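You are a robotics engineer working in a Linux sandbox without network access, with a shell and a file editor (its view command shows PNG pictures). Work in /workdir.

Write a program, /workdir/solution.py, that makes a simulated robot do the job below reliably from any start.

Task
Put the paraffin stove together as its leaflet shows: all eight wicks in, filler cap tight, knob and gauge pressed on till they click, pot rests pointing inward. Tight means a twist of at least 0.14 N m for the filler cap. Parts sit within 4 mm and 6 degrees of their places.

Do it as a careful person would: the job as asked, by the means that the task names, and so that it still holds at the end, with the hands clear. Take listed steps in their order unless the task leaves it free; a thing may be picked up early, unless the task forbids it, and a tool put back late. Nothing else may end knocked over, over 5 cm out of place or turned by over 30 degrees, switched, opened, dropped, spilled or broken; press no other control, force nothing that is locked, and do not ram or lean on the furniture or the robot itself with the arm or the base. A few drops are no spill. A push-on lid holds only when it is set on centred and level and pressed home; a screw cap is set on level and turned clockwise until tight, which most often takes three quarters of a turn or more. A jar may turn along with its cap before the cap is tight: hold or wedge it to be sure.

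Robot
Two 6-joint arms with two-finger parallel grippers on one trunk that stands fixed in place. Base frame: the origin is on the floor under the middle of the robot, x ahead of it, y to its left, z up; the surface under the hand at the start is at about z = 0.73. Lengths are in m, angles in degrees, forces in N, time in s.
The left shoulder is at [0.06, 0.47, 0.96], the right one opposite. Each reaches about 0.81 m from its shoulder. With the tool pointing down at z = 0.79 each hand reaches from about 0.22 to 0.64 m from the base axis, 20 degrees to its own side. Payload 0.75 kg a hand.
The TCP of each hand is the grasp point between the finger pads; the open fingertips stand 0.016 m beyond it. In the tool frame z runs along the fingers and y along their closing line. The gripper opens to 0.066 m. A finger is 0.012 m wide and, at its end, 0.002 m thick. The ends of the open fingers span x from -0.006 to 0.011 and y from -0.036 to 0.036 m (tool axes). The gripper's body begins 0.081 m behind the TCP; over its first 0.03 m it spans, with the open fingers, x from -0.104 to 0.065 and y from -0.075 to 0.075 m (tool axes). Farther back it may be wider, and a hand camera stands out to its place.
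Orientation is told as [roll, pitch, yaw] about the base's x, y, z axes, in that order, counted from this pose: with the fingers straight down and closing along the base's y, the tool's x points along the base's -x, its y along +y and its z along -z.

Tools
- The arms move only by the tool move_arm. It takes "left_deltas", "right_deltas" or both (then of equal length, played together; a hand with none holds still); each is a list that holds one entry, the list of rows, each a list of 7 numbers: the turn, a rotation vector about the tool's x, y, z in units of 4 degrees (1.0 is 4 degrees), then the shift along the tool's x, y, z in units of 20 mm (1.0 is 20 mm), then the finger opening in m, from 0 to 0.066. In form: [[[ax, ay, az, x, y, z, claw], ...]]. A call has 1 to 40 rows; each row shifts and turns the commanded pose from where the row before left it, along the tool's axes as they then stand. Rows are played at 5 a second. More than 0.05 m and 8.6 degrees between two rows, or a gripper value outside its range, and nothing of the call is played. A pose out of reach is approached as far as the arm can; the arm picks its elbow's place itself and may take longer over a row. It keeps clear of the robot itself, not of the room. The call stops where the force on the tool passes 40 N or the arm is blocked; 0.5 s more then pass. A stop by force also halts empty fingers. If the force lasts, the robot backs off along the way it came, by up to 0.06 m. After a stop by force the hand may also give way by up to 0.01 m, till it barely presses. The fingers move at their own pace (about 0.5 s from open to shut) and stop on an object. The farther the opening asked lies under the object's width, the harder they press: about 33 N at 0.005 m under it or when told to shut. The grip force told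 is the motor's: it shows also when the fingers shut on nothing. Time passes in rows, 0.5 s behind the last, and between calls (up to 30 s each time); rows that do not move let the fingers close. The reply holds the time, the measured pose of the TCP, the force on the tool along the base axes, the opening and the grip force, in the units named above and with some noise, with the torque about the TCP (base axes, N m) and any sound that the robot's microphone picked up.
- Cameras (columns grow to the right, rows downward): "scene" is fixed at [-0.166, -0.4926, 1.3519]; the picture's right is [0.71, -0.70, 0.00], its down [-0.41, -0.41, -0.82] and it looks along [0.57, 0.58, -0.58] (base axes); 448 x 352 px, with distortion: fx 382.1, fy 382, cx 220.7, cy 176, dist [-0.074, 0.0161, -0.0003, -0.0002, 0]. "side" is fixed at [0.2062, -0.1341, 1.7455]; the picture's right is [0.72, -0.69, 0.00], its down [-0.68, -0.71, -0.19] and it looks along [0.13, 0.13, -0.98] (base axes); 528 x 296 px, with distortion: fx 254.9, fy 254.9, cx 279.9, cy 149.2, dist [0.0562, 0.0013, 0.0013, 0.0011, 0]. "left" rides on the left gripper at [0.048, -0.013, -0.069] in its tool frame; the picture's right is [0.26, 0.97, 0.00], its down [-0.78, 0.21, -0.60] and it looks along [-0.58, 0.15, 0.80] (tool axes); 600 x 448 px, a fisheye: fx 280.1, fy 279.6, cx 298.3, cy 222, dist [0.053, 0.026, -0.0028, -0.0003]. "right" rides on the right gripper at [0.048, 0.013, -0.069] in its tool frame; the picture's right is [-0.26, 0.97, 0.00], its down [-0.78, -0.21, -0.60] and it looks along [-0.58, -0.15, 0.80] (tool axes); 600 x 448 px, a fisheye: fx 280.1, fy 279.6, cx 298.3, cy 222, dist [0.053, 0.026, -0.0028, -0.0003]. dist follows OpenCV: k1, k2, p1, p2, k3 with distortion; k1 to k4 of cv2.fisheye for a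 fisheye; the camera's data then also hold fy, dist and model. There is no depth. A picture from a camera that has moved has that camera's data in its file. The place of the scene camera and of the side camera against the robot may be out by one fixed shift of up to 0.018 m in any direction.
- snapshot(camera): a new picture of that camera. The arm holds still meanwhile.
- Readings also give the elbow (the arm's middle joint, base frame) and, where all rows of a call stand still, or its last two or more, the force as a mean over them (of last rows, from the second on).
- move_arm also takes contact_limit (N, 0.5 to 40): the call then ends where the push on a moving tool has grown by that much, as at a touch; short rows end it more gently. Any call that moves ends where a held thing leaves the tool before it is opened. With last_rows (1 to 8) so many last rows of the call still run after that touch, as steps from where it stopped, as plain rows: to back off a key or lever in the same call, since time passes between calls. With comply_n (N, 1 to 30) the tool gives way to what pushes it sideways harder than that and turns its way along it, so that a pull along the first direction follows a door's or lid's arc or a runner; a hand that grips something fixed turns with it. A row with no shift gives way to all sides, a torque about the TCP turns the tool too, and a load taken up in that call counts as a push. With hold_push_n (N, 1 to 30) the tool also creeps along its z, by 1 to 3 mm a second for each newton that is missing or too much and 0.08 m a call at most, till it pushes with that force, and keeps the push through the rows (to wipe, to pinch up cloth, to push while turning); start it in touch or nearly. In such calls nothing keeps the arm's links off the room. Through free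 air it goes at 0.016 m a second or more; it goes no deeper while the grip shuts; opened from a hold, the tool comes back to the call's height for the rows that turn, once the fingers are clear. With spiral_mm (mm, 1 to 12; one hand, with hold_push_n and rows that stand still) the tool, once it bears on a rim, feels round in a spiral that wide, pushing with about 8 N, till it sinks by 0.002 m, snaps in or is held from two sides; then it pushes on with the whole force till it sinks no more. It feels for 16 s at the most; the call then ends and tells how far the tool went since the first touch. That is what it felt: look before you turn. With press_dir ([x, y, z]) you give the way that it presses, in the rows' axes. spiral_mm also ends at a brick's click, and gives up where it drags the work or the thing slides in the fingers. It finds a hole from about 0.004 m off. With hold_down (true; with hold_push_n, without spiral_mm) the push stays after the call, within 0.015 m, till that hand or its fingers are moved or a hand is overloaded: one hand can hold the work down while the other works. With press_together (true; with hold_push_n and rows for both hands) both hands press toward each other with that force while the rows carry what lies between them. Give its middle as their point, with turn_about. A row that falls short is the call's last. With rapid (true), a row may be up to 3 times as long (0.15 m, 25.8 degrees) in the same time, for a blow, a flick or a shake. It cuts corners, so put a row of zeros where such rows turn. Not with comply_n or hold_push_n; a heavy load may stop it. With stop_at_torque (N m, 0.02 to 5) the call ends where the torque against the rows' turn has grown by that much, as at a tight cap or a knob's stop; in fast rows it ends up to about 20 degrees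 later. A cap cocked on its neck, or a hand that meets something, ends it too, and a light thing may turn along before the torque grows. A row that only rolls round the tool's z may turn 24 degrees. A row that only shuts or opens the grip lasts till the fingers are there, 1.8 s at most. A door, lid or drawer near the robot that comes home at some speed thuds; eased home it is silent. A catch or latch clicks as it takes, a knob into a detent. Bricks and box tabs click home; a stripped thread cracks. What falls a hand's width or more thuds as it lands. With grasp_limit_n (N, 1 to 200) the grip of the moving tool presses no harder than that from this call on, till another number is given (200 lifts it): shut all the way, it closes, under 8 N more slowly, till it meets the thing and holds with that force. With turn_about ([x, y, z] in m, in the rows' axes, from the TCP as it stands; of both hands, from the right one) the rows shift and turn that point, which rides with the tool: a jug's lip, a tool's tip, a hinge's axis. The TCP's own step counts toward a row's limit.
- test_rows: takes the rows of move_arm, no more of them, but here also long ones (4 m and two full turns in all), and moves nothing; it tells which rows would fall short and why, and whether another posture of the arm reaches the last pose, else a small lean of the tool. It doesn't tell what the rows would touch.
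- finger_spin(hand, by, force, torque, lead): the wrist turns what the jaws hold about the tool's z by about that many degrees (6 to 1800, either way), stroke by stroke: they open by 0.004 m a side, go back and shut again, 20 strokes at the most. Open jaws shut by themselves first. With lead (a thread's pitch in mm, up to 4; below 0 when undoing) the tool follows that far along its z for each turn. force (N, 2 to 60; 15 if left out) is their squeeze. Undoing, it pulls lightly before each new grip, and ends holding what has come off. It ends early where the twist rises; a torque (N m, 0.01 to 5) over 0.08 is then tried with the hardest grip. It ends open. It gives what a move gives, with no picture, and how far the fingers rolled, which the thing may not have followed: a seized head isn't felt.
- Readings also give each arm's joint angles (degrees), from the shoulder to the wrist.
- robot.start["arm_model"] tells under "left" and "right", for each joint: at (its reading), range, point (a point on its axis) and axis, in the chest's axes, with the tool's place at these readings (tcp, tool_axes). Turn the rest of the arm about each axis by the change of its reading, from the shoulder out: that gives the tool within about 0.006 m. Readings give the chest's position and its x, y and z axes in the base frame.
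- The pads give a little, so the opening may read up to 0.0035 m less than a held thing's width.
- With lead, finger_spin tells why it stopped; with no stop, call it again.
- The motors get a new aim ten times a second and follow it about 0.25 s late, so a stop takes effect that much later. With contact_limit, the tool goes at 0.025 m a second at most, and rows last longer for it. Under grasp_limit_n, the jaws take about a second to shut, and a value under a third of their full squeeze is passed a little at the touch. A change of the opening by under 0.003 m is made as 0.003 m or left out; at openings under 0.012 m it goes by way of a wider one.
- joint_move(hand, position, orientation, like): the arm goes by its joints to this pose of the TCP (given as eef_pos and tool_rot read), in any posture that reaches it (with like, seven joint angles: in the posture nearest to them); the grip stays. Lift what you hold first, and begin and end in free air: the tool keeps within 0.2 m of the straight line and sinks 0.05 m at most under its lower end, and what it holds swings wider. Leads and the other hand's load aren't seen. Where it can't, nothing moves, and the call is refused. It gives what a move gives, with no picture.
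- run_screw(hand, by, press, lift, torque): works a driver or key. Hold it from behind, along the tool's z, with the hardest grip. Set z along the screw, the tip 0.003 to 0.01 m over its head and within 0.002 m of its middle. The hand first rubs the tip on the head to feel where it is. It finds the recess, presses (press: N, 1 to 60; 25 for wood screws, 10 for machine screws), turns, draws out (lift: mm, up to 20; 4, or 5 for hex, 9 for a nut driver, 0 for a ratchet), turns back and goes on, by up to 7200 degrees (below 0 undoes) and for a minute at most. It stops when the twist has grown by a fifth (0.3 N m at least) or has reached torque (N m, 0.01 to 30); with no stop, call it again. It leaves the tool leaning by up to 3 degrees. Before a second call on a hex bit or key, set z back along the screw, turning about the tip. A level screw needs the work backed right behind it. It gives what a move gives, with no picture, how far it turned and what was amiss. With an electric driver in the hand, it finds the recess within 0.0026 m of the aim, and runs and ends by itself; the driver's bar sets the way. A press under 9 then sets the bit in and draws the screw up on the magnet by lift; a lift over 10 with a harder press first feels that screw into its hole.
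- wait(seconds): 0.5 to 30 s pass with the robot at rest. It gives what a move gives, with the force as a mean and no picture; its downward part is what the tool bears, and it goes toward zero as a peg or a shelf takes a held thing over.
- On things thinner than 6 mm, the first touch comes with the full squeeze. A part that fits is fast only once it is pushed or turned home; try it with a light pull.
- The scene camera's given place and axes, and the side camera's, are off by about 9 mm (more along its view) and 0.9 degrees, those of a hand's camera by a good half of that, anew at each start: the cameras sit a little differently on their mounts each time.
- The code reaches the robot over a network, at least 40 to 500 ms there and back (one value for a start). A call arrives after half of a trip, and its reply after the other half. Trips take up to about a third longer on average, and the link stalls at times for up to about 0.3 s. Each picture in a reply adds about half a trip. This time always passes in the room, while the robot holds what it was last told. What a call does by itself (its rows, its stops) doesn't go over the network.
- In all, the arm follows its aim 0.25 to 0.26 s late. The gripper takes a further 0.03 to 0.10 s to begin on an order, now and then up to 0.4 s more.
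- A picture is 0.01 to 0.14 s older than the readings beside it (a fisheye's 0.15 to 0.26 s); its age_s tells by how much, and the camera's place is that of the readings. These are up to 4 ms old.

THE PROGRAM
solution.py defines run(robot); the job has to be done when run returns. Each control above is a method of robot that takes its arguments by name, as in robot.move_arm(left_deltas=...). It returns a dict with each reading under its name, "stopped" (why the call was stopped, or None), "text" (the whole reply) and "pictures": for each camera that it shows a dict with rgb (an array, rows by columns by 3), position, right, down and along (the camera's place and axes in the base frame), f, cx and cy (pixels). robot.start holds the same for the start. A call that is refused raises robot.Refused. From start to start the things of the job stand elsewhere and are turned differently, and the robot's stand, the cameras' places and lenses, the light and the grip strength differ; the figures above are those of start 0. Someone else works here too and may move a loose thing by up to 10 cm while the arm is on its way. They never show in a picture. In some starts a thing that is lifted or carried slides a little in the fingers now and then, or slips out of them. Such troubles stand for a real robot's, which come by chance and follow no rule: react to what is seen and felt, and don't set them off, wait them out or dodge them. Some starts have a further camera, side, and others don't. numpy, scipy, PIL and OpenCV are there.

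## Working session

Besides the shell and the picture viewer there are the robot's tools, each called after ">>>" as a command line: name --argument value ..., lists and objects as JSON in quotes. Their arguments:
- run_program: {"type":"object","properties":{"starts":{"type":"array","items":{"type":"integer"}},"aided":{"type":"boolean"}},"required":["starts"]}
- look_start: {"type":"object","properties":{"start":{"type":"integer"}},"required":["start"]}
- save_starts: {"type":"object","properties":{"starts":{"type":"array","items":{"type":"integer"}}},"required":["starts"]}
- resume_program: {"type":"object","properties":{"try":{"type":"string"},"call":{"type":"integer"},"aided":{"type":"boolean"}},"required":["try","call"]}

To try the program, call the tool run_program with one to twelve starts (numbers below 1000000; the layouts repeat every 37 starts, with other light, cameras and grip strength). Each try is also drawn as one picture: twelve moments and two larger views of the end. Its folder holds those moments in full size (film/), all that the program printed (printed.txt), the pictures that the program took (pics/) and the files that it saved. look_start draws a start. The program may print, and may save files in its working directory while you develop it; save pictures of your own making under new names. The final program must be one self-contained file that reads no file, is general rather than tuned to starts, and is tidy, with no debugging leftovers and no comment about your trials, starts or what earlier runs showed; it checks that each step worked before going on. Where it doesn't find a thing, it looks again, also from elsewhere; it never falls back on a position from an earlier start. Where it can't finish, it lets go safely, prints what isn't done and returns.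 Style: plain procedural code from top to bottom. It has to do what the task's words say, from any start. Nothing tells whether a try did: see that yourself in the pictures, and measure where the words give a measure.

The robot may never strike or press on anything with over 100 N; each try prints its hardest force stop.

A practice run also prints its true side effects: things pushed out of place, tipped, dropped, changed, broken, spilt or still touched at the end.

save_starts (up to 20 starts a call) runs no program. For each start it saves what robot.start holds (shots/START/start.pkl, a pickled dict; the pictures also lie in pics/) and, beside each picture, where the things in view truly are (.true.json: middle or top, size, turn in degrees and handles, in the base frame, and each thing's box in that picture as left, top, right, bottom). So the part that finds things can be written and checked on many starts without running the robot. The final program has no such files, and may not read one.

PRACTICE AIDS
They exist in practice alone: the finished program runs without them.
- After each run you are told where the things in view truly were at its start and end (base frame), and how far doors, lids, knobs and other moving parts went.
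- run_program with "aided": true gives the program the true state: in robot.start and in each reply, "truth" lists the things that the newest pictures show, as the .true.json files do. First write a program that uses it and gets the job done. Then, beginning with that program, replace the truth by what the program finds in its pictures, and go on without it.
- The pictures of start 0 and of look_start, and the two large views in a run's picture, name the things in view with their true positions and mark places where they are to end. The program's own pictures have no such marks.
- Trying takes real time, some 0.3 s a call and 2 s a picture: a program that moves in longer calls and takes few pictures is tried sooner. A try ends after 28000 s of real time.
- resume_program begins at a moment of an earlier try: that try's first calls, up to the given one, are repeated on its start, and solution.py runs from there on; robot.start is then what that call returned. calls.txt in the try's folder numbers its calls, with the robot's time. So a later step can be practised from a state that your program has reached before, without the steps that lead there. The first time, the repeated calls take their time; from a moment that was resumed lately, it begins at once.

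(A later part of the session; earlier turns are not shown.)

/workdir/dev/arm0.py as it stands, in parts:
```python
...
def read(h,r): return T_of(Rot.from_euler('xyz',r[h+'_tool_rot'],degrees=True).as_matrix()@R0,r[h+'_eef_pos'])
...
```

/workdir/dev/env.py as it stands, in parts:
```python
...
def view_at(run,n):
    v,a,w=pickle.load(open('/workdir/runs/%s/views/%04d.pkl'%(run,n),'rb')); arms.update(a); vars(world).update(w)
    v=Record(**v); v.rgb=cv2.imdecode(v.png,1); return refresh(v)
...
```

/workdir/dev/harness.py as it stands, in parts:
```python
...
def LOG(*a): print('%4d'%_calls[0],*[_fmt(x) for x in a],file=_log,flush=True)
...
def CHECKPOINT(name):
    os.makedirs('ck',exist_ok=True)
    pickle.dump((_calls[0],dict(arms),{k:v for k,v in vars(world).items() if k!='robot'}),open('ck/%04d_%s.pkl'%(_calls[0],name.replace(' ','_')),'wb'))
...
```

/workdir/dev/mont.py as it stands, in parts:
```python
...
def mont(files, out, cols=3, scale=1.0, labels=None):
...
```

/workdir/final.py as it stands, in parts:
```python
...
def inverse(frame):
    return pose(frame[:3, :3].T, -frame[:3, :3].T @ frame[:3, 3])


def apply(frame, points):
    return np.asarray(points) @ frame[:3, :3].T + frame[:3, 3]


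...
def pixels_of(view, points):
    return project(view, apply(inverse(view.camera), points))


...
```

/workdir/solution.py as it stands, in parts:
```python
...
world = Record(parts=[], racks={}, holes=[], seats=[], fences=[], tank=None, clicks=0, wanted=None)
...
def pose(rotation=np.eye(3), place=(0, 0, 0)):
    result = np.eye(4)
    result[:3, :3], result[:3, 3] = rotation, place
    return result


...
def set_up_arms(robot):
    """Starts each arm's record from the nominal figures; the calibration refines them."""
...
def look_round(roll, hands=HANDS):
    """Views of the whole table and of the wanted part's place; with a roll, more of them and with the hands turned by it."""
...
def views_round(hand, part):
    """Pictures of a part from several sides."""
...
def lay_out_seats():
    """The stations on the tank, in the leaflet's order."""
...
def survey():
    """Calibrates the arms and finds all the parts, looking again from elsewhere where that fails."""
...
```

```bash
cd /workdir; cat src/90_job.py
```

```text
# ---------------------------------------------------------------- the job

def lay_out_seats():
    """The stations on the tank, in the leaflet's order."""
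    def seat(kind, place, height, mouth, clear, play=0.0007, yaw=0.0, tilt=0.0):
        frame = world.tank @ pose(turn("z", yaw), at_height(place, height))
        return Record(kind=kind, pose=frame, depth=mouth - height, rise=clear - height, play=play, tilt=tilt, on_tank=True, misses=0)

    middle = (0, 0)
    world.seats = ([seat("cap", NECK, 0.0645, NECK[2], NECK[2]), seat("gauge", GAUGE_SPINDLE, DECK, 0.068, 0.068),
                    seat("knob", KNOB_SPINDLE, DECK, 0.068, 0.068)]
                   + [seat("wick", tube, DECK, tube[2], 0.118) for tube in TUBES]
                   + [seat("inner sleeve", middle, PLATE, 0.1, 0.118, 0.002), seat("outer sleeve", middle, PLATE, 0.1, 0.167, 0.002),
                      seat("heat shield", middle, PLATE, RIM, 0.167, 0.002),
                      seat("flame spreader", middle, 0.157, 0.1663, 0.181, 0.002)]
                   + [seat("pot rest", socket, DECK, socket[2], socket[2] + 0.015, 0.001, heading(-socket), 0.8) for socket in SOCKETS])


def plan_screwing():
    """The cost of turning the filler cap, the hand for it and the bearing of its fingers midway through a stroke."""
    def cost(hand, bearing):
        return sum(strain(joints_for(hand, on_cap(bearing + swing, 0.07))) for swing in (-35, 0, 35))

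    return min((cost(hand, heading(NECK) + flip) + flip / 180, hand, heading(NECK) + flip) for hand in HANDS for flip in (0, 180))


def on_cap(bearing, height):
    return world.tank @ hold_at(at_height(NECK, height), bearing, 0, 0).tool


def twist(hand, bearing, height, swings, **options):
    return slide(hand, *[on_cap(bearing + swing, height) for swing in swings], free=False, **options)


def screw_cap(part):
    """Turns the cap in short strokes, for the burner's rim leaves no room for long ones; tells whether it got tight."""
    _, hand, bearing = plan_screwing()
    height, torque, torques = 0.076, 0.0, [0.0]
    travel(hand, backed(on_cap(bearing + 35, height), 0.045), 0.044)
    if not check_tank([snap(hand)]):
        raise Trouble("the tank is not where it was")
    close_in(hand, on_cap(bearing + 35, height + 0.001), 0.02)
    for _ in range(24):
        set_grip(hand, 0)
        if not 0.028 < arms[hand].width < 0.035:
            raise Trouble("the fingers missed the cap")
        reply = twist(hand, bearing, height, range(30, -36, -5), stop_at_torque=0.3)
        if reply["stopped"]:
            set_grip(hand, 0.041)
            twist(hand, bearing, height, [20])
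            set_grip(hand, 0)
            for swing in range(15, -26, -4):
                torque = twist(hand, bearing, height, [swing])[hand + "_ft_torque"][2] - np.median(torques)
                if torque > 0.33:
                    break
        else:
            torques.append(reply[hand + "_ft_torque"][2])
        set_grip(hand, 0.041)
        LOG("   twist", torque, torques[-1])  #dev
        if torque > 0.2:
            break
        height = max(height - 0.0008, 0.068)
        twist(hand, bearing, height + 0.001, [0, 35])
    anchor(hand)
    twist(hand, bearing, height, [0])
    slide(hand, backed(on_cap(bearing, height), 0.06), step=0.01)
    part.hole.pose = world.tank @ pose(place=at_height(NECK, 0.057))
    views = [snap(hand)]
    check_tank(views)
    return (check_seat(part, views) or inspect(hand, part)) and torque > 0.2


def free_for(part, holes):
    """The holes that can take a part; a pot rest's bar needs room in the rack, too."""
    holes = [hole for hole in holes if hole.kind == part.kind and all(other is part for other in occupants(hole))]
    return [hole for hole in holes if hole.on_tank or part.kind != "pot rest"
            or gaps(with_radius(apply(hole.pose, SPINE[8:]), 0.012), solids(part)).min() > 0]


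def lying_spots(part, flat=True):
    """Free places to lay a fallen part again, flat or as it leans and turned any way; a pot rest may go on the empty wick rack."""
    skin, rows = corners_of(part.kind), np.concatenate([solids(part), world.fences])
    side = pose(turn("x", np.copysign(90, part.pose[2, 1])) if flat else part.pose[:3, :3]) @ pose(place=-skin.mean(axis=0))
    side = shifted(side, z=-apply(side, skin)[:, 2].min())
    spots = sorted(world.spots[::5], key=lambda spot: length(spot - part.pose[:3, 3]))[:200]
    spots += [apply(world.racks["wick"], [0, 0, 0.026])] * 24 * (flat and part.kind == "pot rest")
    frames = [pose(turn("z", 105 * k), spot) @ side for k, spot in enumerate(spots)]
    return [on_table(frame) for frame in frames for points in [apply(frame, skin)]
            if (points[:, :2] > world.low).all() and gaps(with_radius(points + [0, 0, 0.009], 0.008), rows).min() > 0]


def standing_spots(part):
    """Free places to stand a part on the table: some that both hands reach, and some near it."""
    spots, room = free_spots(part, world.tank[None, :2, 3])
    reaches, cramped = [length(spots - SHOULDER[hand][:2]) for hand in HANDS], 3 * np.maximum(0.04 - room, 0)
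    return (cheapest_apart(spots, np.max(reaches, axis=0) + cramped, 10)
            + cheapest_apart(spots, length(spots - part.pose[:2, 3]) + 0.7 * np.min(reaches, axis=0) + cramped, 12))


def relay_spots(part):
    """Free places on the table to change the hand or the hold."""
    flat = lying_spots(part) if lying(part.pose) else []
    return flat if part.kind in RACKS else flat[:60] + standing_spots(part)


def next_way(part):
    """The way for a part to the free seat of its kind that is hardest to get to."""
    seats = free_for(part, world.seats)
    ways = plan_ways(part, seats)
    if max(way.cost for way in ways) > 11:
        ways = plan_ways(part, seats + free_for(part, world.holes) + relay_spots(part))[:len(seats)]
    if not any(way.goal is part.goal for way in ways):
        part.goal = max(ways, key=lambda way: (way.cost < np.inf, way.cost)).goal
    return next(way for way in ways if way.goal is part.goal)


def choose_top(part):
    """A sleeve is alike at both ends: of one that lies, takes that end for the top by which it is handier to stand it up."""
    first, cost = part.pose, next_way(part).cost
    part.pose = pivoted(first, turn("x", 180), [0, 0, height_of(part.kind) / 2])
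    if next_way(part).cost > cost:
        part.pose = first


def difficulty(part):
    return next_way(part).cost + (plan_screwing()[0] if part.kind == "cap" else 0)


def make_room(part):
    """Where no hand can take a part to its seat: sets another part aside, shifts the tank, or makes do with less room."""
    for other in sorted(loose_parts(), key=lambda other: length(other.pose[:3, 3] - part.pose[:3, 3])):
        if other is not part:
            other.held = True
            helps = difficulty(part) < np.inf
            other.held = False
            if helps and park(other, np.array([world.tank[:2, 3], part.pose[:2, 3]]), lambda: difficulty(part)):
                return
    if not shift_tank(lambda: difficulty(part)):
        if part.cramped:
            raise Trouble("no hand can take the %s to its place" % part.kind)
        part.cramped = True


def drag(part):
    """Takes a fallen pot rest wherever a hand gets at it and lays it down at a handier place."""
    def cost(hand, hold, station, margin):
        return best_stance(hand, part.kind, hold, station, rows, margin)[0]

    rows, stations = solids(part), lying_spots(part) + lying_spots(part, False)
    ways = [Record(cost=cost(hand, hold, station_of(part), False) + hold.cost + 3 * part.mishaps.count((hand, -number, False)),
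                   hand=hand, hold=hold, number=-number) for hand in HANDS for number, hold in enumerate(rough_holds(part), 1)]
    for way in sorted([way for way in ways if way.cost < np.inf], key=lambda way: way.cost)[:12]:
        costs = [cost(way.hand, way.hold, station, True) + 10 * length(apply(station.pose, SPINE[11])[:2] - SHOULDER[way.hand][:2])
                 + 3 * (1 - abs(station.pose[2, 1])) + 3 * (length(apply(station.pose - part.pose, SPINE)).max() < 0.05)
                 for station in stations]
        if min(costs, default=np.inf) < np.inf:
            way.goal = way.station = stations[np.argmin(costs)]
            if not hop(part, way):
                raise Trouble("the pot rest does not lie as it was laid")
            return
    raise Trouble("no hand gets at the fallen pot rest")


def fit_one(parts):
    """Does the next thing toward having one more of these parts fast in its seat, a fallen one last; tells whether it is."""
    part = min([part for part in parts if not part.fitted] or parts,
               key=lambda part: (part is not world.wanted) - 2 * (not lying(part.pose)) + length(part.pose[:3, 3] - SHOULDER["right"]))
    if part.kind == "cap" and plan_screwing()[0] == np.inf:
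        make_room(part)
    elif part.kind == "cap" and part.fitted:
        part.fitted = screw_cap(part)
        return part.fitted
    elif not part.fitted:
        if lying(part.pose) and part.kind not in RACKS:
            choose_top(part)
        way = next_way(part)
        if way.cost == np.inf and lying(part.pose) and part.kind == "pot rest":
            drag(part)
        elif way.cost == np.inf:
            make_room(part)
        else:
            part.fitted = hop(part, way) and way.station is way.goal
    return part.fitted and part.kind != "cap"


def resting_place(hand):
    """The handiest free station for a hand's load as it is held; a slender part needs a hole to stay upright."""
    part = arms[hand].load
    stations = [on_table(part.pose if lying(part.pose) else upright(part.pose))] * (part.hole is None) + relay_spots(part)
    if part.kind in RACKS:
        stations += free_for(part, world.holes + world.seats) + standing_spots(part)
    return min(stations, key=lambda station: best_stance(hand, part.kind, as_held(hand), station, solids(), False)[0]
               + 3 * station.on_tank + 20 * station.misses + 35 * (part.kind in RACKS and not station.depth))


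def clear_hand(hand):
    """After a mishap: puts back what a hand still holds and takes the hand out of the way."""
    arm = arms[hand]
    anchor(hand)
    part = arm.load
    if part and gripping(hand):
        slide(hand, shifted(tool_now(hand), z=0.02), free=False)
        if resting_place(hand).on_tank:
            go_home(hand)
            find_tank(look_round(45, [OTHER[hand]]))
        put(hand, resting_place(hand))
    elif part:
        part.held, part.fallen, arm.load = False, True, None
    if tool_now(hand)[2, 3] < 0.97:
        set_grip(hand, max(arm.grip, arm.width + 0.009))
        slide(hand, backed(tool_now(hand), 0.03), free=False)
    go_home(hand)


def find_tank(views):
    if not check_tank(seeing(views, apply(world.tank, [0, 0, RIM]), 6)):
        match, frame = spot_tank(views, *WORKSPACE, heading(world.tank[:, 0]) + np.arange(-45, 46, 3))
        LOG("again: tank %.2f" % match, to_vector(inverse(world.tank) @ frame)[2:5] * [1, 1e3, 1e3])  #dev
        if match < 0.2:
            raise Trouble("the tank is not in sight")
        move_tank(frame)
        check_tank(seeing(views, apply(frame, [0, 0, RIM]), 6))


def find_racks(views):
    """Looks for a rack where none of the parts in it shows at its place any more."""
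    for kind, rack in world.racks.items():
        parts = [part for part in world.parts if part.kind == kind and part.hole and not part.hole.on_tank and not part.fallen]
        if parts and 2 * sum(check_part(part, seeing(views, top_of(kind, part.pose))) for part in parts) < len(parts):
            swing, holes = 30 * (len(parts) > 1), np.array([part.hole.place for part in parts])
            match, frame = spot_rack(kind, views, rack[:3, 3], 0.12, heading(rack[:, 0]) + np.arange(-swing, swing + 1, 3), holes)
            LOG("again: %s %.2f" % (kind, match), to_vector(inverse(rack) @ frame)[2:5] * [1, 1e3, 1e3])  #dev
            if match > 0.35:
                move_rack(kind, frame)


def possible(part, frame):
    """Whether a part can be at a pose: neither sunk into the table nor where another of its kind is."""
    skin = apply(frame, corners_of(part.kind))
    others = [apply(other.pose, corners_of(part.kind)) for other in world.parts if other.kind == part.kind and other is not part]
    return skin[:, 2].min() > TABLE - 0.008 and all(np.median(length(skin[:, None] - other).min(axis=1)) > 0.01 for other in others)


def find_slender(part, views):
    """Looks for a wick or pot rest where it was, in the free holes, and for a pot rest also lying about."""
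    holes = free_for(part, world.holes + world.seats)
    guesses = [(part.hole, part.pose)] + [(hole, at_rest(hole, hole.pose)) for hole in holes if hole is not part.hole]
    if part.kind == "pot rest":
        part.fallen = True
        guesses += [(None, frame) for frame in [part.pose] + spot_fallen(part, views)]
    fits = [fit_standing(part, hole, seeing(views, top_of(part.kind, frame), 5), frame) for hole, frame in guesses]
    fits = [fit for fit, (hole, _) in zip(fits, guesses) if fit and (hole or fit.count > 150) and possible(part, fit.pose)]
    if fits:
        part.pose = max(fits, key=lambda fit: fit.share).pose
        near = [hole for hole in holes if length(apply(part.pose - hole.pose, [0, 0, hole.depth])[:2]) < 0.007 and not lying(part.pose)]
        part.hole = max(near, key=lambda hole: hole.pose[:3, 0] @ part.pose[:3, 0], default=None)
        LOG("again:", part.kind, part.pose[:3, 3], part.pose[:3, 2], part.hole is not None)  #dev


def fit_best(part, views, guesses, least):
    """Puts a loose part at the best fit near these poses; tells whether one was good enough."""
    fits = [fit_standing(part, None, seeing(views, top_of(part.kind, frame), 5), frame) for frame in guesses if frame is not None]
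    fits = [fit for fit in fits if fit and fit.share > least]
    if fits:
        part.pose = max(fits, key=lambda fit: fit.share).pose
        LOG("again:", part.kind, part.pose[:3, 3], part.pose[:3, 2], [round(fit.share, 2) for fit in fits])  #dev
    return bool(fits)


def find_round(part, views):
    """Looks for a round part where it was and then all over; for the wanted one also farther off, and for a sleeve on its side."""
    if part.hole and check_part(part, seeing(views, top_of(part.kind, part.pose))):
        return
    part.hole, wanted = None, part is world.wanted
    for area in [(part.pose[:3, 3], 0.13), WORKSPACE] + [TABLE_TOP] * wanted:
        views = views + (look_aside() if area is TABLE_TOP else [])
        if fit_best(part, views, [spot_round(part.kind, views, *area)], 0.5):
            return
        if wanted and SHAPES[part.kind].hollow:
            part.fallen = True
            if fit_best(part, views, spot_tipped(part.kind, views, *area), 0.58):
                return
    LOG("again:", part.kind, None)  #dev


def find_again(views):
    """Notes anew where the tank, the racks and the parts that are not yet fitted stand."""
    find_tank(views)
    find_racks(views)
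    for part in world.parts:
        if part is world.wanted and part.kind in RACKS and not part.fitted:
            find_slender(part, views)
            if lying(part.pose):
                find_slender(part, views + views_round("right" if part.pose[1, 3] < 0 else "left", part))
        if not part.fitted and part.kind not in RACKS:
            find_round(part, views)


def persist(step, *arguments):
    """Repeats a step until it tells that it is done; after a mishap the hands are cleared and all is looked for again."""
    mishaps, upset = 0, False
    for _ in range(30):
        try:
            if upset:
                for hand in HANDS:
                    clear_hand(hand)
                find_again(look_round([0, 90, -90, 45][(mishaps - 1) % 4]))
            upset = False
            for hand in HANDS:
                anchor(hand)
            if step(*arguments):
                return
        except (Trouble, ValueError) as trouble:
            LOG("TROUBLE", trouble, "" if isinstance(trouble, Trouble) else traceback.format_exc())  #dev
            CHECKPOINT("trouble")  #dev
            mishaps, upset = mishaps + 1, True
            if mishaps > 7:
                raise
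            print("Trying again: %s." % trouble)
    raise Trouble("a step keeps failing")


def survey():
    """Calibrates the arms and finds all the parts, looking again from elsewhere where that fails."""
    for roll in (0, 90, -90):
        try:
            views = calibrate(roll)
            with suppress(Trouble):
                return find_parts(views)
            LOG("TROUBLE second look")  #dev
            return find_parts(look_round(roll or 45))
        except (Trouble, ValueError) as trouble:
            LOG("TROUBLE", trouble)  #dev
            print("Looking again: %s." % trouble)
    raise Trouble("the stove's parts were not all found")


def assemble():
    survey()
    lay_out_seats()
    CHECKPOINT("surveyed")  #dev
    persist(bring_tank)
    for seat in world.seats:
        CHECKPOINT(seat.kind)  #dev
        persist(fit_one, [part for part in world.parts if part.kind == seat.kind])


def run(robot):
    """Does the job, leaves the hands empty and clear, and tells what is not done."""
    set_up_arms(robot)
    try:
        assemble()
    except (Trouble, ValueError) as trouble:
        print("Gave up: %s." % trouble)
    for hand in HANDS * 3:
        try:
            clear_hand(hand)
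        except (Trouble, ValueError) as trouble:
            print("While clearing the hands: %s." % trouble)
    undone = [part.kind for part in world.parts if not part.fitted] if world.parts else ["all parts"]
    print("Not fitted: %s." % ", ".join(undone) if undone else "The stove is put together.")
```

```bash
cd /workdir; ls runs | tail -30; ls runs/057_start200; cat runs/057_start200/printed.txt; sed -n 125,160p runs/057_start200/calls.txt | cut -c1-150; cat dev/main.py; cat dev/harness.py; cat dev/stub.py; cat dev/env.py
```

```text
055_start96
055_start97
055_start98
055_start99
056_start130
056_start132
056_start135
056_start136
056_start143
056_start145
056_start146
056_start147
056_start150
056_start151
056_start152
056_start153
057_start200
057_start201
057_start202
057_start203
057_start204
057_start205
057_start206
057_start207
057_start208
057_start209
057_start210
057_start211
058_start204
059_start204
calls.txt
film
film.png
pics
printed.txt
solution.py
Trying again: the left arm was stopped: stopped in row 9 (left hand): the held thing left the tool; the commanded pose is now the measured one.
Trying again: the fingers missed the flame spreader.
Trying again: the fingers did not get to the flame spreader.
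Trying again: the fingers missed the flame spreader.
Trying again: the fingers missed the flame spreader.
Trying again: the fingers missed the flame spreader.
Trying again: the fingers did not get to the flame spreader.
Gave up: the fingers did not get to the flame spreader.
Not fitted: cap, gauge, knob, inner sleeve, outer sleeve, heat shield, flame spreader, wick, wick, wick, wick, wick, wick, wick, wick, pot rest, pot rest, pot rest, pot rest.
125 294.5 s move_arm
126 295.0 s snapshot
127 298.9 s move_arm
128 299.3 s snapshot
129 303.8 s move_arm
130 307.8 s move_arm
131 308.4 s snapshot
132 311.1 s move_arm
133 311.8 s snapshot
134 314.9 s move_arm
135 315.4 s snapshot
136 319.2 s move_arm
137 319.7 s snapshot
138 322.5 s move_arm
139 323.0 s snapshot
140 325.8 s move_arm
141 326.2 s snapshot
142 330.3 s move_arm
143 330.9 s snapshot
144 337.7 s joint_move
145 339.1 s joint_move
146 345.1 s move_arm
147 349.2 s move_arm
148 349.7 s snapshot
149 353.9 s move_arm
150 354.4 s snapshot
151 358.5 s move_arm
152 359.1 s snapshot
153 363.6 s move_arm
154 364.1 s snapshot
155 367.4 s move_arm
156 369.6 s move_arm
157 371.5 s move_arm
158 372.8 s joint_move
159 375.0 s move_arm
160 377.3 s move_arm
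# resumes at a "trouble" checkpoint named in dev/res.txt (start -> checkpoint)
_ck=dict(l.split() for l in open('/workdir/dev/res.txt'))[str(START)]
def set_up_arms(robot): resume(robot,_ck)
_first=['trouble' in glob.glob('/workdir/runs/'+_ck+'*')[0]]
def _step(parts):
    if _first[0]: _first[0]=False; raise Trouble("resumed")
    return fit_one(parts)
def assemble():
    for kind in dict.fromkeys(seat.kind for seat in world.seats):
        parts=[part for part in world.parts if part.kind==kind]
        while not all(p.fitted for p in parts): CHECKPOINT(kind); persist(_step,parts)
def main(robot): _run(robot)
import glob,pickle,sys,time,os,re,traceback,json
sys.path.insert(0,'/workdir/dev')
_calls=[0]; _log=open('log.txt','w'); _truth=[None]; _clock=[0.0]
def _fmt(x):
    if isinstance(x,np.ndarray): return np.array2string(x,precision=3 if np.abs(x).max(initial=0)<1 else 1,suppress_small=True,max_line_width=300).replace('\n','')
    return str(x)
def LOG(*a): print('%4d'%_calls[0],*[_fmt(x) for x in a],file=_log,flush=True)
def SOUND(r):
    m=re.findall(r'(?i)(?:sound|heard|microphone)[^\n]*',r['text']); return ' '.join(m)+(' STOP '+str(r['stopped']) if r['stopped'] else '')
def SHOW(view,frame,outline_from,tag):
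    scale=2; crop=360
    im=cv2.resize(np.ascontiguousarray(view.rgb[...,::-1]),None,fx=scale,fy=scale,interpolation=cv2.INTER_CUBIC)
    U=pixels_of(view,apply(frame,outline_from(apply(inverse(frame),view.camera[:3,3]),view)[:,:3])); F=sample(view.free,U)>0.5
    if not len(U): return
    for u,f in zip(U,F): cv2.circle(im,tuple(((u+0.5)*scale-0.5).round().astype(int).tolist()),1,(0,0,255) if f else (255,120,0),-1)
    crop=int(np.clip(np.ptp(U,axis=0).max()*scale*1.25,300,im.shape[0]))
    c=((U.min(0)+U.max(0))/2*scale).astype(int); x0=int(np.clip(c[0]-crop//2,0,im.shape[1]-crop)); y0=int(np.clip(c[1]-crop//2,0,im.shape[0]-crop))
    os.makedirs('show',exist_ok=True); cv2.imwrite('show/%04d_%s.jpg'%(getattr(view,'call',_calls[0]),tag),im[y0:y0+crop,x0:x0+crop])
def CHECKPOINT(name):
    os.makedirs('ck',exist_ok=True)
    pickle.dump((_calls[0],dict(arms),{k:v for k,v in vars(world).items() if k!='robot'}),open('ck/%04d_%s.pkl'%(_calls[0],name.replace(' ','_')),'wb'))
def TRUTH(kind,frame):
    """true centre minus believed, mm"""
    names={'wick':'stove wick','tank':'stove tank'}; c=apply(frame,{'tank':[0,0,.05],'pot rest':[.0225,0,.074],'flame spreader':[0,0,.013]}.get(kind) or [0,0,SHAPES[kind].height/2])
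    T=[t for t in (_truth[0] or []) if t['name']==names.get(kind,kind) or (kind in('cap','gauge','knob') and kind in t['name'])]
    if not T: return ''
    t=min(T,key=lambda t:length(t['centre']-c)); return 'truth-est %s tilt %s'%(_fmt((t['centre']-c)*1000),t['tilt'])
for _f in sorted(glob.glob('/workdir/src/*.py')): exec(compile(open(_f).read(),_f,'exec'))
_as_view=as_view
def as_view(hand,picture):
    v=_as_view(hand,picture); v.call=_calls[0]; os.makedirs('views',exist_ok=True)
    keep={k:x for k,x in vars(v).items() if k not in('colour','shades','free','rgb','series')}; keep['truth']=_truth[0]
    keep['png']=cv2.imencode('.png',np.ascontiguousarray(v.rgb))[1]
    pickle.dump((keep,dict(arms),{k:x for k,x in vars(world).items() if k not in('robot','views')}),open('views/%04d.pkl'%_calls[0],'wb')); return v
class Proxy:
    def __init__(s,r): s.r=r; s.start=r.start; s.Refused=r.Refused; s.f=open('texts.txt','w')
    def __getattr__(s,n):
        f=getattr(s.r,n)
        def call(**k):
            r=f(**k); _calls[0]+=1; _clock[0]=r.get('clock',_clock[0])
            if n=='snapshot': _truth[0]=r.get('truth')
            else:
                print('#',_calls[0],n,{a:b for a,b in k.items() if 'deltas' not in a},r.get('text'),file=s.f,flush=True)
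                if SOUND(r): LOG('   !!',SOUND(r))
            return r
        return call
_run=globals().get('run')
def run(robot):
    t0=time.process_time(); robot=Proxy(robot)
    try: exec(open('/workdir/dev/main.py').read(),globals()); main(robot)
    except Exception as e: LOG(traceback.format_exc()); print('EXC',repr(e))
    print('calls',_calls[0],'clock',_clock[0],'cpu %.0f'%(time.process_time()-t0))
def resume(robot,path):
    n,a,w=pickle.load(open(glob.glob('/workdir/runs/'+path+'*')[0],'rb')); _calls[0]=n; arms.update(a); vars(world).update(w); world.robot=robot
def resume_view(robot,run,n):
    v,a,w=pickle.load(open('/workdir/runs/%s/views/%04d.pkl'%(run,n),'rb')); _calls[0]=n; arms.update(a); vars(world).update(w); world.robot=robot
def true_of(name,cam='scene'):
    r=world.robot.snapshot(camera=cam); return [t for t in r['truth'] if t['name']==name]
START=int(os.getcwd().split('start')[-1].split('_')[0]) if 'start' in os.getcwd() else -1
_take=take_readings; _states=open('states.pkl','wb')
def _state(): return dict(arms),{k:v for k,v in vars(world).items() if k not in('robot','views')}
def take_readings(reply):
    _take(reply); pickle.dump((_calls[0],*_state()),_states); _states.flush()
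def resume_call(robot,run,n):
    f=open('/workdir/runs/%s/states.pkl'%run,'rb')
    while True:
        k,a,w=pickle.load(f)
        if k==n: break
    _calls[0]=n; arms.update(a); vars(world).update(w); world.robot=robot
def in_tank(hand): return apply(inverse(world.tank),(tool_now(hand)@arms[hand].held)[:3,3])*1000
import sys
sys.path.insert(0,'/workdir/dev')
from harness import run
import glob,pickle,sys,time
sys.path.insert(0,'/workdir/dev')
def LOG(*a): pass
def SHOW(*a,**k): pass
def SOUND(r): return ""
for _f in sorted(glob.glob('/workdir/src/*.py')): exec(compile(open(_f).read(),_f,'exec'))
from mont import mont
np.set_printoptions(precision=2,suppress=True,linewidth=200)
def load(s):
    set_up_arms(Record(start=pickle.load(open(f'/workdir/shots/{s}/start.pkl','rb'))))
    tr,L=pickle.load(open(sorted(glob.glob(f'/workdir/runs/*_start{s}/survey.pkl'))[-1],'rb'))
    return tr,[refresh(v) for v in L]
def draw(view,frame,outline_from,scale=2,crop=None,col=(0,0,255),im=None):
    if im is None: im=cv2.resize(np.ascontiguousarray(view.rgb[...,::-1]),None,fx=scale,fy=scale,interpolation=cv2.INTER_CUBIC)
    U=pixels_of(view,apply(frame,outline_from(apply(inverse(frame),view.camera[:3,3]),view)[:,:3])); F=sample(view.free,U)>0.5
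    for u,f in zip(U,F): cv2.circle(im,tuple(((u+0.5)*scale-0.5).round().astype(int).tolist()),1,col if f else (120,120,120),-1)
    if crop:
        c=((U.min(0)+U.max(0))/2*scale).astype(int); x0=np.clip(c[0]-crop//2,0,im.shape[1]-crop); y0=np.clip(c[1]-crop//2,0,im.shape[0]-crop); im=im[y0:y0+crop,x0:x0+crop].copy()
    return im
def state(run,n=None):
    f=open('/workdir/runs/%s/states.pkl'%run,'rb')
    while True:
        try: k,a,w=pickle.load(f)
        except EOFError: break
        if k==n: break
    arms.update(a); vars(world).update(w); return k
def view_at(run,n):
    v,a,w=pickle.load(open('/workdir/runs/%s/views/%04d.pkl'%(run,n),'rb')); arms.update(a); vars(world).update(w)
    v=Record(**v); v.rgb=cv2.imdecode(v.png,1); return refresh(v)
def TRUTH(*a): return ''
def CHECKPOINT(*a): pass
def survey_views(run):
    """calibrated survey views of a run, and the truth seen in them"""
    if 'survey' in run:
        a,w=pickle.load(open('/tmp/world%s.pkl'%run[6:],'rb')); arms.update(a); world.tank=w['tank']; world.old=w
        return [refresh(v) for v in pickle.load(open('/workdir/runs/012_start%s/survey.pkl'%run[6:],'rb'))[1] if v.tag!='fing']
    fs=sorted(glob.glob('/workdir/runs/%s/views/*.pkl'%run)); V=[]
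    for f in fs:
        v,a,w=pickle.load(open(f,'rb'))
        if w['parts']: break
        v=Record(**v); v.rgb=cv2.imdecode(v.png,1)
        if v.tool[2,2]<-0.7 or v.tool[2,3]<1.05: V.append(v)
    n,a,w=pickle.load(open(glob.glob('/workdir/runs/%s/ck/*surveyed*'%run)[0],'rb')); arms.update(a); world.tank=w['tank']; world.old=w
    return [refresh(v) for v in V]
def refence(gap):
    """map_room with the left fence at this gap from the parts"""
    t=open('/workdir/src/45_survey.py').read(); t=t[t.index('def map_room'):]
    a=t.index('    for low, high in ((-0.15'); b=t.index('    world.spots =')
    t=t[:a]+'    left, right = world.high[1] + views, world.low[1] - 0.05\n'+t[b:]
    g=dict(globals()); exec(t,g); g['map_room'](gap)
def left_gap():
    S=world.spots
    if not np.allclose(S[:,2],TABLE):
        m=(S[:,2]==0)&(S[:,1]>world.high[1]+0.04); return S[m,1].min(initial=world.high[1]+0.198)-world.high[1]
    return min(f[1] for f in world.fences if f[1]>0.5)-1-world.high[1]
def upgrade():
    refence(left_gap())
    for p in world.parts: p.cramped=False
def keep_room():
    """old pickled worlds in mid-run: fences as they were surveyed"""
    left,right=world.high[1]+left_gap(),world.low[1]-0.05
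    world.spots=grid(np.arange(world.low[0], world.back - 0.05, 0.01),np.arange(world.low[1],left,0.01),[TABLE])
    world.fences=[solid(pose(place=(x,y,TABLE)),0,h,0,(1,1)) for x,y,h in ((world.back+1,0,0.3),(0,left+1,0.065),(0,right-1,0.08),(0,right-1.12,0.16))]
    for p in world.parts: p.cramped=False
```

```bash
cd /workdir; cat src/80_tank.py; cat dev/main_mix2.py
```

```text
# ---------------------------------------------------------------- bringing the tank within reach of both hands

def tank_gaps(centres, spheres):
    """How far these spheres would be from the tank's side with its middle at each of these places."""
    body = [solid(pose(world.tank[:3, :3]), -1, 2, 0.045, (0.057, 0.057))]
    return gaps(spheres - np.pad(centres[..., None, :], [(0, 0)] * centres.ndim + [(0, 2)]), body)[..., 0]


def awkwardness(centres):
    """What it costs in reach to work with the tank's middle at these places."""
    left, right = (length(centres - SHOULDER[hand][:2]) for hand in HANDS)
    neck = np.minimum(*(length(centres + world.tank[:2, :3] @ NECK - SHOULDER[hand][:2]) for hand in HANDS))
    beyond = np.maximum([left - 0.54, right - 0.58], 0)
    return (0.3 * beyond + np.array([[16], [8]]) * beyond ** 2).sum(axis=0) + 10 * np.maximum(neck - 0.565, 0)


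def places_on(corners):
    """Places along paths that are given by their corners."""
    shares = np.linspace(0, 1, 9)[1:, None]
    return np.concatenate([corners[:, k, None] + shares * (corners[:, k + 1, None] - corners[:, k, None]) for k in (0, 1)], axis=1)


def loose_parts():
    return [part for part in world.parts if part.hole is None]


def in_the_way(places):
    """Which of the loose parts the tank would come too near on a path through these places."""
    feet = np.array([[*part.pose[:3, 3], radius_of(part.kind)] for part in loose_parts()]).reshape(-1, 4)
    return tank_gaps(places, feet).min(axis=-2) < np.minimum(tank_gaps(world.tank[:2, 3], feet) - 0.001, 0.018)


def fouling(corners):
    """Which of these paths take the tank too near a rack, or out of the room that the parts stood in."""
    start, places = world.tank[:2, 3], places_on(corners)
    border = np.concatenate([grid([-1, 1], np.linspace(-1, 1, 9)), grid(np.linspace(-1, 1, 9), [-1, 1])])
    fixed = with_radius(np.concatenate([apply(pose(turn("z", np.degrees(rack[2])), [*rack[:2], TABLE]), with_radius(border * rack[3:5]))
                                        for rack in rack_solids()[:2]]))
    low, high = np.minimum(world.low + 0.09, start), np.maximum([world.back - 0.15, world.high[1] - 0.1], start)
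    return ((tank_gaps(places, fixed) < np.minimum(tank_gaps(start, fixed) - 0.003, 0.014)).any(axis=(1, 2))
            | ((places < low) | (places > high)).any(axis=(1, 2)))


def plan_haul():
    """The corners of the best way for the tank: perhaps a leg to the side, then one toward the robot."""
    start, yaw = world.tank[:2, 3], heading(world.tank[:, 0])
    side, near = (np.array([turn("z", bearing + wrap(yaw - bearing, 90) + off)[:2, 0] for off in offs])
                  for bearing, offs in ((90, (-20, 0, 20)), (180, range(-24, 25, 4))))
    side = [way for way in np.concatenate([side, -side]) if plan_pull(0.04 * way, *loose_parts()).cost < np.inf]
    firsts = [[0, 0]] + [way * distance for way in side for distance in (0.04, 0.07, 0.1, 0.13)]
    seconds = np.concatenate([[[0, 0]]] + [near * distance for distance in np.arange(0.03, 0.26, 0.01)])
    legs = np.array([[[0, 0], first, second] for first in firsts for second in seconds])
    corners = start + np.cumsum(legs, axis=1)
    costs = awkwardness(corners[:, 2]) + (0.05 * length(legs) + [0, 0.05, 0.01] * (length(legs) > 0)).sum(axis=1)
    best = (costs[0], corners[0])
    for batch in np.array_split(np.argsort(costs), 40):
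        if costs[batch[0]] < best[0]:
            total = costs[batch] + 0.015 * in_the_way(places_on(corners[batch])).sum(axis=1)
            total[fouling(corners[batch])] = np.inf
            best = min(best, (total.min(), corners[batch[total.argmin()]]), key=lambda each: each[0])
    return best[1]


def free_spots(part, tank_places):
    """Places on the table for a part, clear of all else, with how much room each has."""
    radius = radius_of(part.kind)
    spots = world.spots[(world.spots[:, :2] > world.low + radius).all(axis=1) & (world.spots[:, 0] < world.back - radius - 0.05)]
    spots, rows = with_radius(spots + [0, 0, 0.01], radius), np.concatenate([solids(part), world.fences])
    rows[:, 6:8] = 1.0, TABLE
    room = np.minimum(gaps(spots, rows).min(axis=1), tank_gaps(tank_places, spots).min(axis=0) - 0.01)
    return spots[room > 0.01, :2], room[room > 0.01]


def cheapest_apart(spots, costs, count):
    """Stations on the table at the cheapest of these spots that lie well apart."""
    chosen = []
    for spot in spots[np.argsort(costs)]:
        if len(chosen) < count and all(length(spot - other) > 0.035 for other in chosen):
            chosen.append(spot)
    return [on_table(pose(place=(*spot, TABLE))) for spot in chosen]


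def park(part, tank_places, step_cost=lambda: 0):
    """Sets a part aside, out of the tank's way and where a step can still be done; tells whether there is such a place."""
    start, (spots, room) = part.pose, free_spots(part, tank_places)
    reach = np.minimum(length(spots - SHOULDER["left"][:2]), length(spots - SHOULDER["right"][:2]) + 0.06)
    costs = 2 * np.maximum(reach - 0.5, 0) + 0.2 * length(spots - part.pose[:2, 3]) + 6 * np.maximum(0.05 - room, 0)
    for station in cheapest_apart(spots, costs, 40):
        way, part.pose = plan_ways(part, [station])[0], station.pose
        suits, part.pose = way.cost < np.inf and step_cost() < np.inf, start
        if suits:
            hop(part, way)
            return True
    return False


def plan_pull(shift, *left_out):
    """The hand and the hold on one of the tank's sockets to slide it by a shift, as if these parts were not there."""
    best = Record(cost=np.inf)
    for socket in SOCKETS:
        ahead = unit(world.tank[:2, :3] @ socket) @ unit(shift)
        for hand, (bearing, lean) in [(hand, way) for hand in HANDS for way in grid([0, 180, 135, -135, 45, -45], range(0, 66, 8))]:
            hold = hold_at(socket - [0, 0, 0.028], heading(socket) + bearing, lean, 0.018, 3.0 * (ahead < 0) + 6.0 * (bearing % 90 > 0))
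            cost = hold.cost if abs(ahead) > 0.8 else np.inf
            for share, back in ((0, 0), (0, 0.06), (1, 0), (1, 0.06)):
                if cost < best.cost:
                    tank = shifted(world.tank, *share * shift)
                    joints = joints_for(hand, backed(tank @ hold.tool, back))
                    cost += strain(joints) / 3
                    if cost < best.cost and clearance(hand, joints, hold.opening, solids(*left_out, tank=tank)) < 0.002:
                        cost = np.inf
            if cost < best.cost:
                best = Record(cost=cost, hand=hand, hold=hold)
    return best


def pull_tank(shift):
    """Slides the tank a little way by one of its sockets, taking some of its weight."""
    plan = plan_pull(shift)
    if plan.cost == np.inf:
        raise Trouble("no hand can get hold of the tank")
    hand, hold = plan.hand, plan.hold
    LOG("pull", hand, world.tank[:2, 3], shift, hold.point, "lean %.0f" % np.degrees(np.arccos(-hold.tool[2, 2])))  #dev
    travel(hand, backed(world.tank @ hold.tool, 0.06), hold.opening)
    if not check_tank([snap(hand)]):
        raise Trouble("the tank is not where it was")
    tool = world.tank @ hold.tool
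    close_in(hand, tool, 0.037)
    set_grip(hand, 0)
    held = inverse(tool_now(hand)) @ world.tank
    slide(hand, shifted(tool, *shift + 0.008 * unit(shift), 0.005), step=0.006, free=False)
    LOG("   pulled", (tool_now(hand) - tool)[:3, 3] * 1000, arms[hand].force, arms[hand].width)  #dev
    slide(hand, tool_now(hand), free=False)
    move_tank(upright(tool_now(hand) @ held))
    set_grip(hand, hold.opening + 0.006)
    slide(hand, backed(tool_now(hand), 0.06), step=0.01)
    if not check_tank([snap(hand)], at_height(hold.point, 0)):
        raise Trouble("the tank is not where it was slid to")


def haul(corners):
    """Does the next thing toward having the tank at the end of a path; tells whether it is there."""
    LOG("haul", corners.ravel())  #dev
    shifts = [shift for shift in np.diff(corners, axis=0) if length(shift) > 0]
    if not shifts:
        return True
    places = places_on(corners[None])[0]
    hindering = [part for part, hinders in zip(loose_parts(), in_the_way(places)) if hinders]
    if not hindering:
        pull_tank(shifts[0] / np.ceil(length(shifts[0]) / 0.085))
    elif not any(park(part, places) for part in sorted(hindering, key=lambda part: -radius_of(part.kind))):
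        raise Trouble("there is no room to clear the tank's way")
    return False


def bring_tank():
    return haul(plan_haul())


def shift_tank(step_cost):
    """Works toward a nearby place for the tank at which a step can be done; tells whether there is one."""
    start, options = world.tank, []
    for bearing, off, distance in grid(range(0, 360, 90), (-20, 0, 20), (0.04, 0.08)):
        shift = distance * turn("z", heading(start[:, 0]) + bearing + off)[:2, 0]
        corners = start[:2, 3] + np.outer([0, 0, 1], shift)
        if not fouling(corners[None])[0] and plan_pull(shift, *loose_parts()).cost < np.inf:
            effort = 4 * in_the_way(places_on(corners[None])[0]).sum() + abs(off) / 20
            move_tank(shifted(start, *shift))
            options.append((effort + step_cost(), corners))
            move_tank(start)
    cost, corners = min(options, key=lambda each: each[0], default=(np.inf, None))
    if cost < np.inf:
        haul(corners)
    return cost < np.inf
# starts >= 1000: no wicks; a forced shift of the tank; test drops of the spreader and of one pot rest
if START>=1000:
    def assemble():
        survey(); lay_out_seats(); CHECKPOINT("surveyed"); persist(bring_tank)
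        t0=world.tank[:2,3].copy(); want=0.06*turn('z',[0,90,-90][START%3])[:2,0]
        def forced():
            if length(world.tank[:2,3]-t0)>0.02: return True
            ok=shift_tank(lambda: 300*length(world.tank[:2,3]-t0-want)); LOG('FORCED shift',ok,world.tank[:2,3]-t0); return not ok
        for seat in world.seats:
            if seat.kind=='gauge': persist(forced)
            if seat.kind!='wick':
                CHECKPOINT(seat.kind); persist(fit_one, [part for part in world.parts if part.kind == seat.kind])
    import collections
    _pick=pick; _n=collections.Counter(); _rng=np.random.default_rng(START); _armed=[None]; _send=send
    def pick(part,hand,hold):
        _pick(part,hand,hold); _n[part.kind]+=1
        if (part.kind,_n[part.kind]) in [('flame spreader',1),('pot rest',1+START%4)] and not lying(part.pose): _armed[0]=hand
    def send(hand,aims,grip=None,**o):
        if _armed[0]!=hand or len(aims)<10 or arms[hand].load is None: return _send(hand,aims,grip,**o)
        _armed[0]=None; arm=arms[hand]; k=int(_rng.integers(3,7)); aims=aims[:k+2]; LOG('DROP',arm.load.kind,k)
        frames=[linkage(hand,j)[0] for j in [arm.aim,*aims]]
        rows=[(to_vector(inverse(a)@b)/[4,4,4,.02,.02,.02]).tolist()+[0.0 if i<k else min(arm.width+0.012,OPEN)] for i,(a,b) in enumerate(zip(frames,frames[1:]))]
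        reply=dict(world.robot.move_arm(**{hand+'_deltas':[rows]})); take_readings(reply); anchor(hand); reply['stopped']='dropped'; return reply
def main(robot): _run(robot)
```

```bash
cd /workdir; ls runs/057_start200/pics | head -80 | tr '\n' ' '; cat dev/mont.py; ls runs | grep -E "start10[01][0-9]" | tr '\n' ' '; grep -l "DROP flame" runs/*/log.txt
```

```text
000_left.json 000_left.png 000_right.json 000_right.png 000_scene.json 000_scene.png 000_side.json 000_side.png 006_left.json 006_left.png 009_left.json 009_left.png 011_left.json 011_left.png 014_left.json 014_left.png 016_left.json 016_left.png 019_left.json 019_left.png 021_left.json 021_left.png 024_left.json 024_left.png 027_left.json 027_left.png 029_left.json 029_left.png 032_left.json 032_left.png 035_left.json 035_left.png 038_left.json 038_left.png 042_right.json 042_right.png 045_right.json 045_right.png 047_right.json 047_right.png 050_right.json 050_right.png 052_right.json 052_right.png 055_right.json 055_right.png 057_right.json 057_right.png 060_right.json 060_right.png 063_right.json 063_right.png 065_right.json 065_right.png 068_right.json 068_right.png 070_right.json 070_right.png 073_right.json 073_right.png 078_left.json 078_left.png 080_left.json 080_left.png 082_left.json 082_left.png 085_left.json 085_left.png 087_left.json 087_left.png 089_left.json 089_left.png 092_left.json 092_left.png 094_left.json 094_left.png 096_left.json 096_left.png 099_left.json 099_left.png import sys, cv2, numpy as np
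def mont(files, out, cols=3, scale=1.0, labels=None):
    ims=[]
    for i,f in enumerate(files):
        im=cv2.imread(f) if isinstance(f,str) else f
        im=cv2.resize(im,None,fx=scale,fy=scale,interpolation=cv2.INTER_CUBIC if scale>1 else cv2.INTER_AREA)
        lab = labels[i] if labels else (f[-28:] if isinstance(f,str) else str(i))
        cv2.putText(im,lab,(3,14),cv2.FONT_HERSHEY_SIMPLEX,0.45,(0,255,255),1,cv2.LINE_AA)
        ims.append(im)
    h=max(i.shape[0] for i in ims); w=max(i.shape[1] for i in ims)
    rows=(len(ims)+cols-1)//cols
    M=np.zeros((rows*h,cols*w,3),np.uint8)
    for i,im in enumerate(ims):
        M[(i//cols)*h:(i//cols)*h+im.shape[0],(i%cols)*w:(i%cols)*w+im.shape[1]]=im
    cv2.imwrite(out,M)
if __name__=='__main__':
    mont(sys.argv[4:],sys.argv[1],int(sys.argv[2]),float(sys.argv[3]))
044_start1000 044_start1001 044_start1002 044_start1003 051_start1004 051_start1005 051_start1006 051_start1007 051_start1008 051_start1009 051_start1010 051_start1011 052_start1012 052_start1013 052_start1014 052_start1015 052_start1016 052_start1017 053_start1017 runs/052_start1012/log.txt
runs/052_start1013/log.txt
runs/052_start1014/log.txt
runs/052_start1015/log.txt
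runs/052_start1016/log.txt
runs/052_start1017/log.txt
```

```bash
cd /workdir; cp dev/stub.py solution.py; cat > dev/main.py <<'E'
def main(robot):
    set_up_arms(robot); survey(); lay_out_seats(); CHECKPOINT("surveyed")
    part=[p for p in world.parts if p.kind=='flame spreader'][0]; world.wanted=part; part.fallen=True
    LOG('believed',part.pose[:3,3],[t for t in (_truth[0] or []) if 'spreader' in t['name']])
    views=look_round(0); CHECKPOINT("looked")
    views_round('left',part); LOG([t for t in (_truth[0] or []) if 'spreader' in t['name']]); CHECKPOINT('round')
E
```

```text
(no output)
```

>>> resume_program --try "057_start200" --call 143 --aided true

```text
start 200: the program ran to its end; ended at 556 s after 93 calls; force stops 0; side effects: none; picture: runs/060_start200/film.png
truly, at the start (base frame, m): stove tank middle [0.605, 0.085, 0.78], turned -90.0 degrees; stove wick middle [0.437, -0.101, 0.767], turned -8.0 degrees; stove wick middle [0.473, -0.106, 0.767], turned -8.0 degrees; stove wick middle [0.432, -0.136, 0.767], turned -8.0 degrees; stove wick middle [0.468, -0.142, 0.767], turned -8.0 degrees; stove wick middle [0.427, -0.172, 0.767], turned -8.0 degrees; stove wick middle [0.462, -0.177, 0.767], turned -8.0 degrees; stove wick middle [0.422, -0.208, 0.767], turned -8.0 degrees; stove wick middle [0.457, -0.213, 0.767], turned -8.0 degrees; inner sleeve middle [0.397, 0.303, 0.767], turned 17.0 degrees; outer sleeve middle [0.489, 0.304, 0.764], turned 90.0 degrees; heat shield middle [0.742, 0.376, 0.774], turned -53.0 degrees; flame spreader middle [0.408, 0.097, 0.743], turned -73.0 degrees; pot rest middle [0.536, -0.096, 0.819], turned -84.0 degrees; pot rest middle [0.577, -0.092, 0.819], turned -84.0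 degrees; pot rest middle [0.619, -0.088, 0.819], turned -84.0 degrees
truly, at the end (base frame, m): stove tank middle [0.605, 0.085, 0.78], turned -90.0 degrees; stove wick middle [0.437, -0.101, 0.767], turned -8.0 degrees; stove wick middle [0.473, -0.106, 0.767], turned -8.0 degrees; stove wick middle [0.432, -0.136, 0.767], turned -8.0 degrees; stove wick middle [0.468, -0.142, 0.767], turned -8.0 degrees; stove wick middle [0.427, -0.172, 0.767], turned -8.0 degrees; stove wick middle [0.462, -0.177, 0.767], turned -8.0 degrees; stove wick middle [0.457, -0.213, 0.767], turned -8.0 degrees; inner sleeve middle [0.397, 0.303, 0.767], turned 17.0 degrees; outer sleeve middle [0.489, 0.304, 0.764], turned 90.0 degrees; heat shield middle [0.742, 0.376, 0.774], turned -53.0 degrees; flame spreader middle [0.424, 0.194, 0.744], turned -129.0 degrees; pot rest middle [0.536, -0.096, 0.819], turned -84.0 degrees; pot rest middle [0.577, -0.092, 0.819], turned -84.0 degrees; pot rest middle [0.619, -0.088, 0.819], turned -84.0 degrees; pot rest middle [0.661, -0.084, 0.819], turned -84.0 degrees
calls 93 clock 554.8 cpu 24
```

```bash
cd /workdir; cat runs/060_start200/log.txt | cut -c1-400; ls runs/060_start200/views runs/060_start200/ck | tr '\n' ' '; cat > dev/t48.py <<'E'
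exec(open('/workdir/dev/env.py').read())
import os
run='060_start200'
ims=[]
for f in sorted(os.listdir('/workdir/runs/%s/views'%run))[-12:]:
    n=int(f[:4]); v=view_at(run,n)
    u=pixels_of(v,np.array([[0.424,0.194,0.744]]))[0]
    if apply(inverse(v.camera),[0.424,0.194,0.744])[2]<0: continue
    im=cv2.copyMakeBorder(np.ascontiguousarray(v.rgb[...,::-1]),100,100,100,100,cv2.BORDER_CONSTANT)
    x,y=(u+100).astype(int)
    if 70<x<730 and 70<y<580: ims.append(cv2.resize(im[y-70:y+70,x-70:x+70],None,fx=2.5,fy=2.5,interpolation=cv2.INTER_CUBIC))
mont(ims,'/workdir/v/m.jpg',4)
E
python3 dev/t48.py
```

```text
   1    anchor left [-0.018 -0.027  0.036 -0.    -0.009 -0.018]
   2    anchor right [ 0.023  0.396  0.461 -0.019 -0.158  0.017]
  57 calibration [1.5 2.2 2.2 2.4 1.5 0.8 1.3 1.4 0.8 1.6 1.4 2.  1.5 3.1 2.4 1.9 1.9] (array([ 0.27732167,  0.14544314, -0.18134178, -1.49327758, -0.43876503,
       -0.38286285]), array([ 0.58639035, -0.21237577, -0.26069628])) (array([ 0.58486534,  0.19447271,  0.34704593, -0.90664942, -2.76228886,
       -0.16569333]), array([-0.58638892,  0.21237423,  0.73084216]))
  57 racks [0.61, 0.59]
  57 rack fits ['0.70/1774', '0.56/1387', '0.61/1441', '0.40/1074', '0.32/819', '0.36/915']
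  57 believed [0.43  0.194 0.73 ] [{'name': 'flame spreader', 'centre': [0.424, 0.194, 0.744], 'size': [0.058, 0.058, 0.026], 'yaw': -129.0, 'tilt': 147, 'foot_top_z': [0.715, 0.773]}]
  93 [{'name': 'flame spreader', 'centre': [0.424, 0.194, 0.744], 'size': [0.058, 0.058, 0.026], 'yaw': -129.0, 'tilt': 147, 'foot_top_z': [0.715, 0.773]}]
runs/060_start200/ck: 0057_surveyed.pkl 0086_looked.pkl 0093_round.pkl  runs/060_start200/views: 0005.pkl 0007.pkl 0009.pkl 0011.pkl 0013.pkl 0015.pkl 0017.pkl 0019.pkl 0021.pkl 0023.pkl 0025.pkl 0027.pkl 0029.pkl 0032.pkl 0034.pkl 0036.pkl 0038.pkl 0040.pkl 0042.pkl 0044.pkl 0046.pkl 0048.pkl 0050.pkl 0052.pkl 0054.pkl 0056.pkl 0059.pkl 0061.pkl 0063.pkl 0065.pkl 0067.pkl 0069.pkl 0071.pkl 0074.pkl 0076.pkl 0078.pkl 0080.pkl 0082.pkl 0084.pkl 0086.pkl 0089.pkl 0091.pkl 0093.pkl 
```

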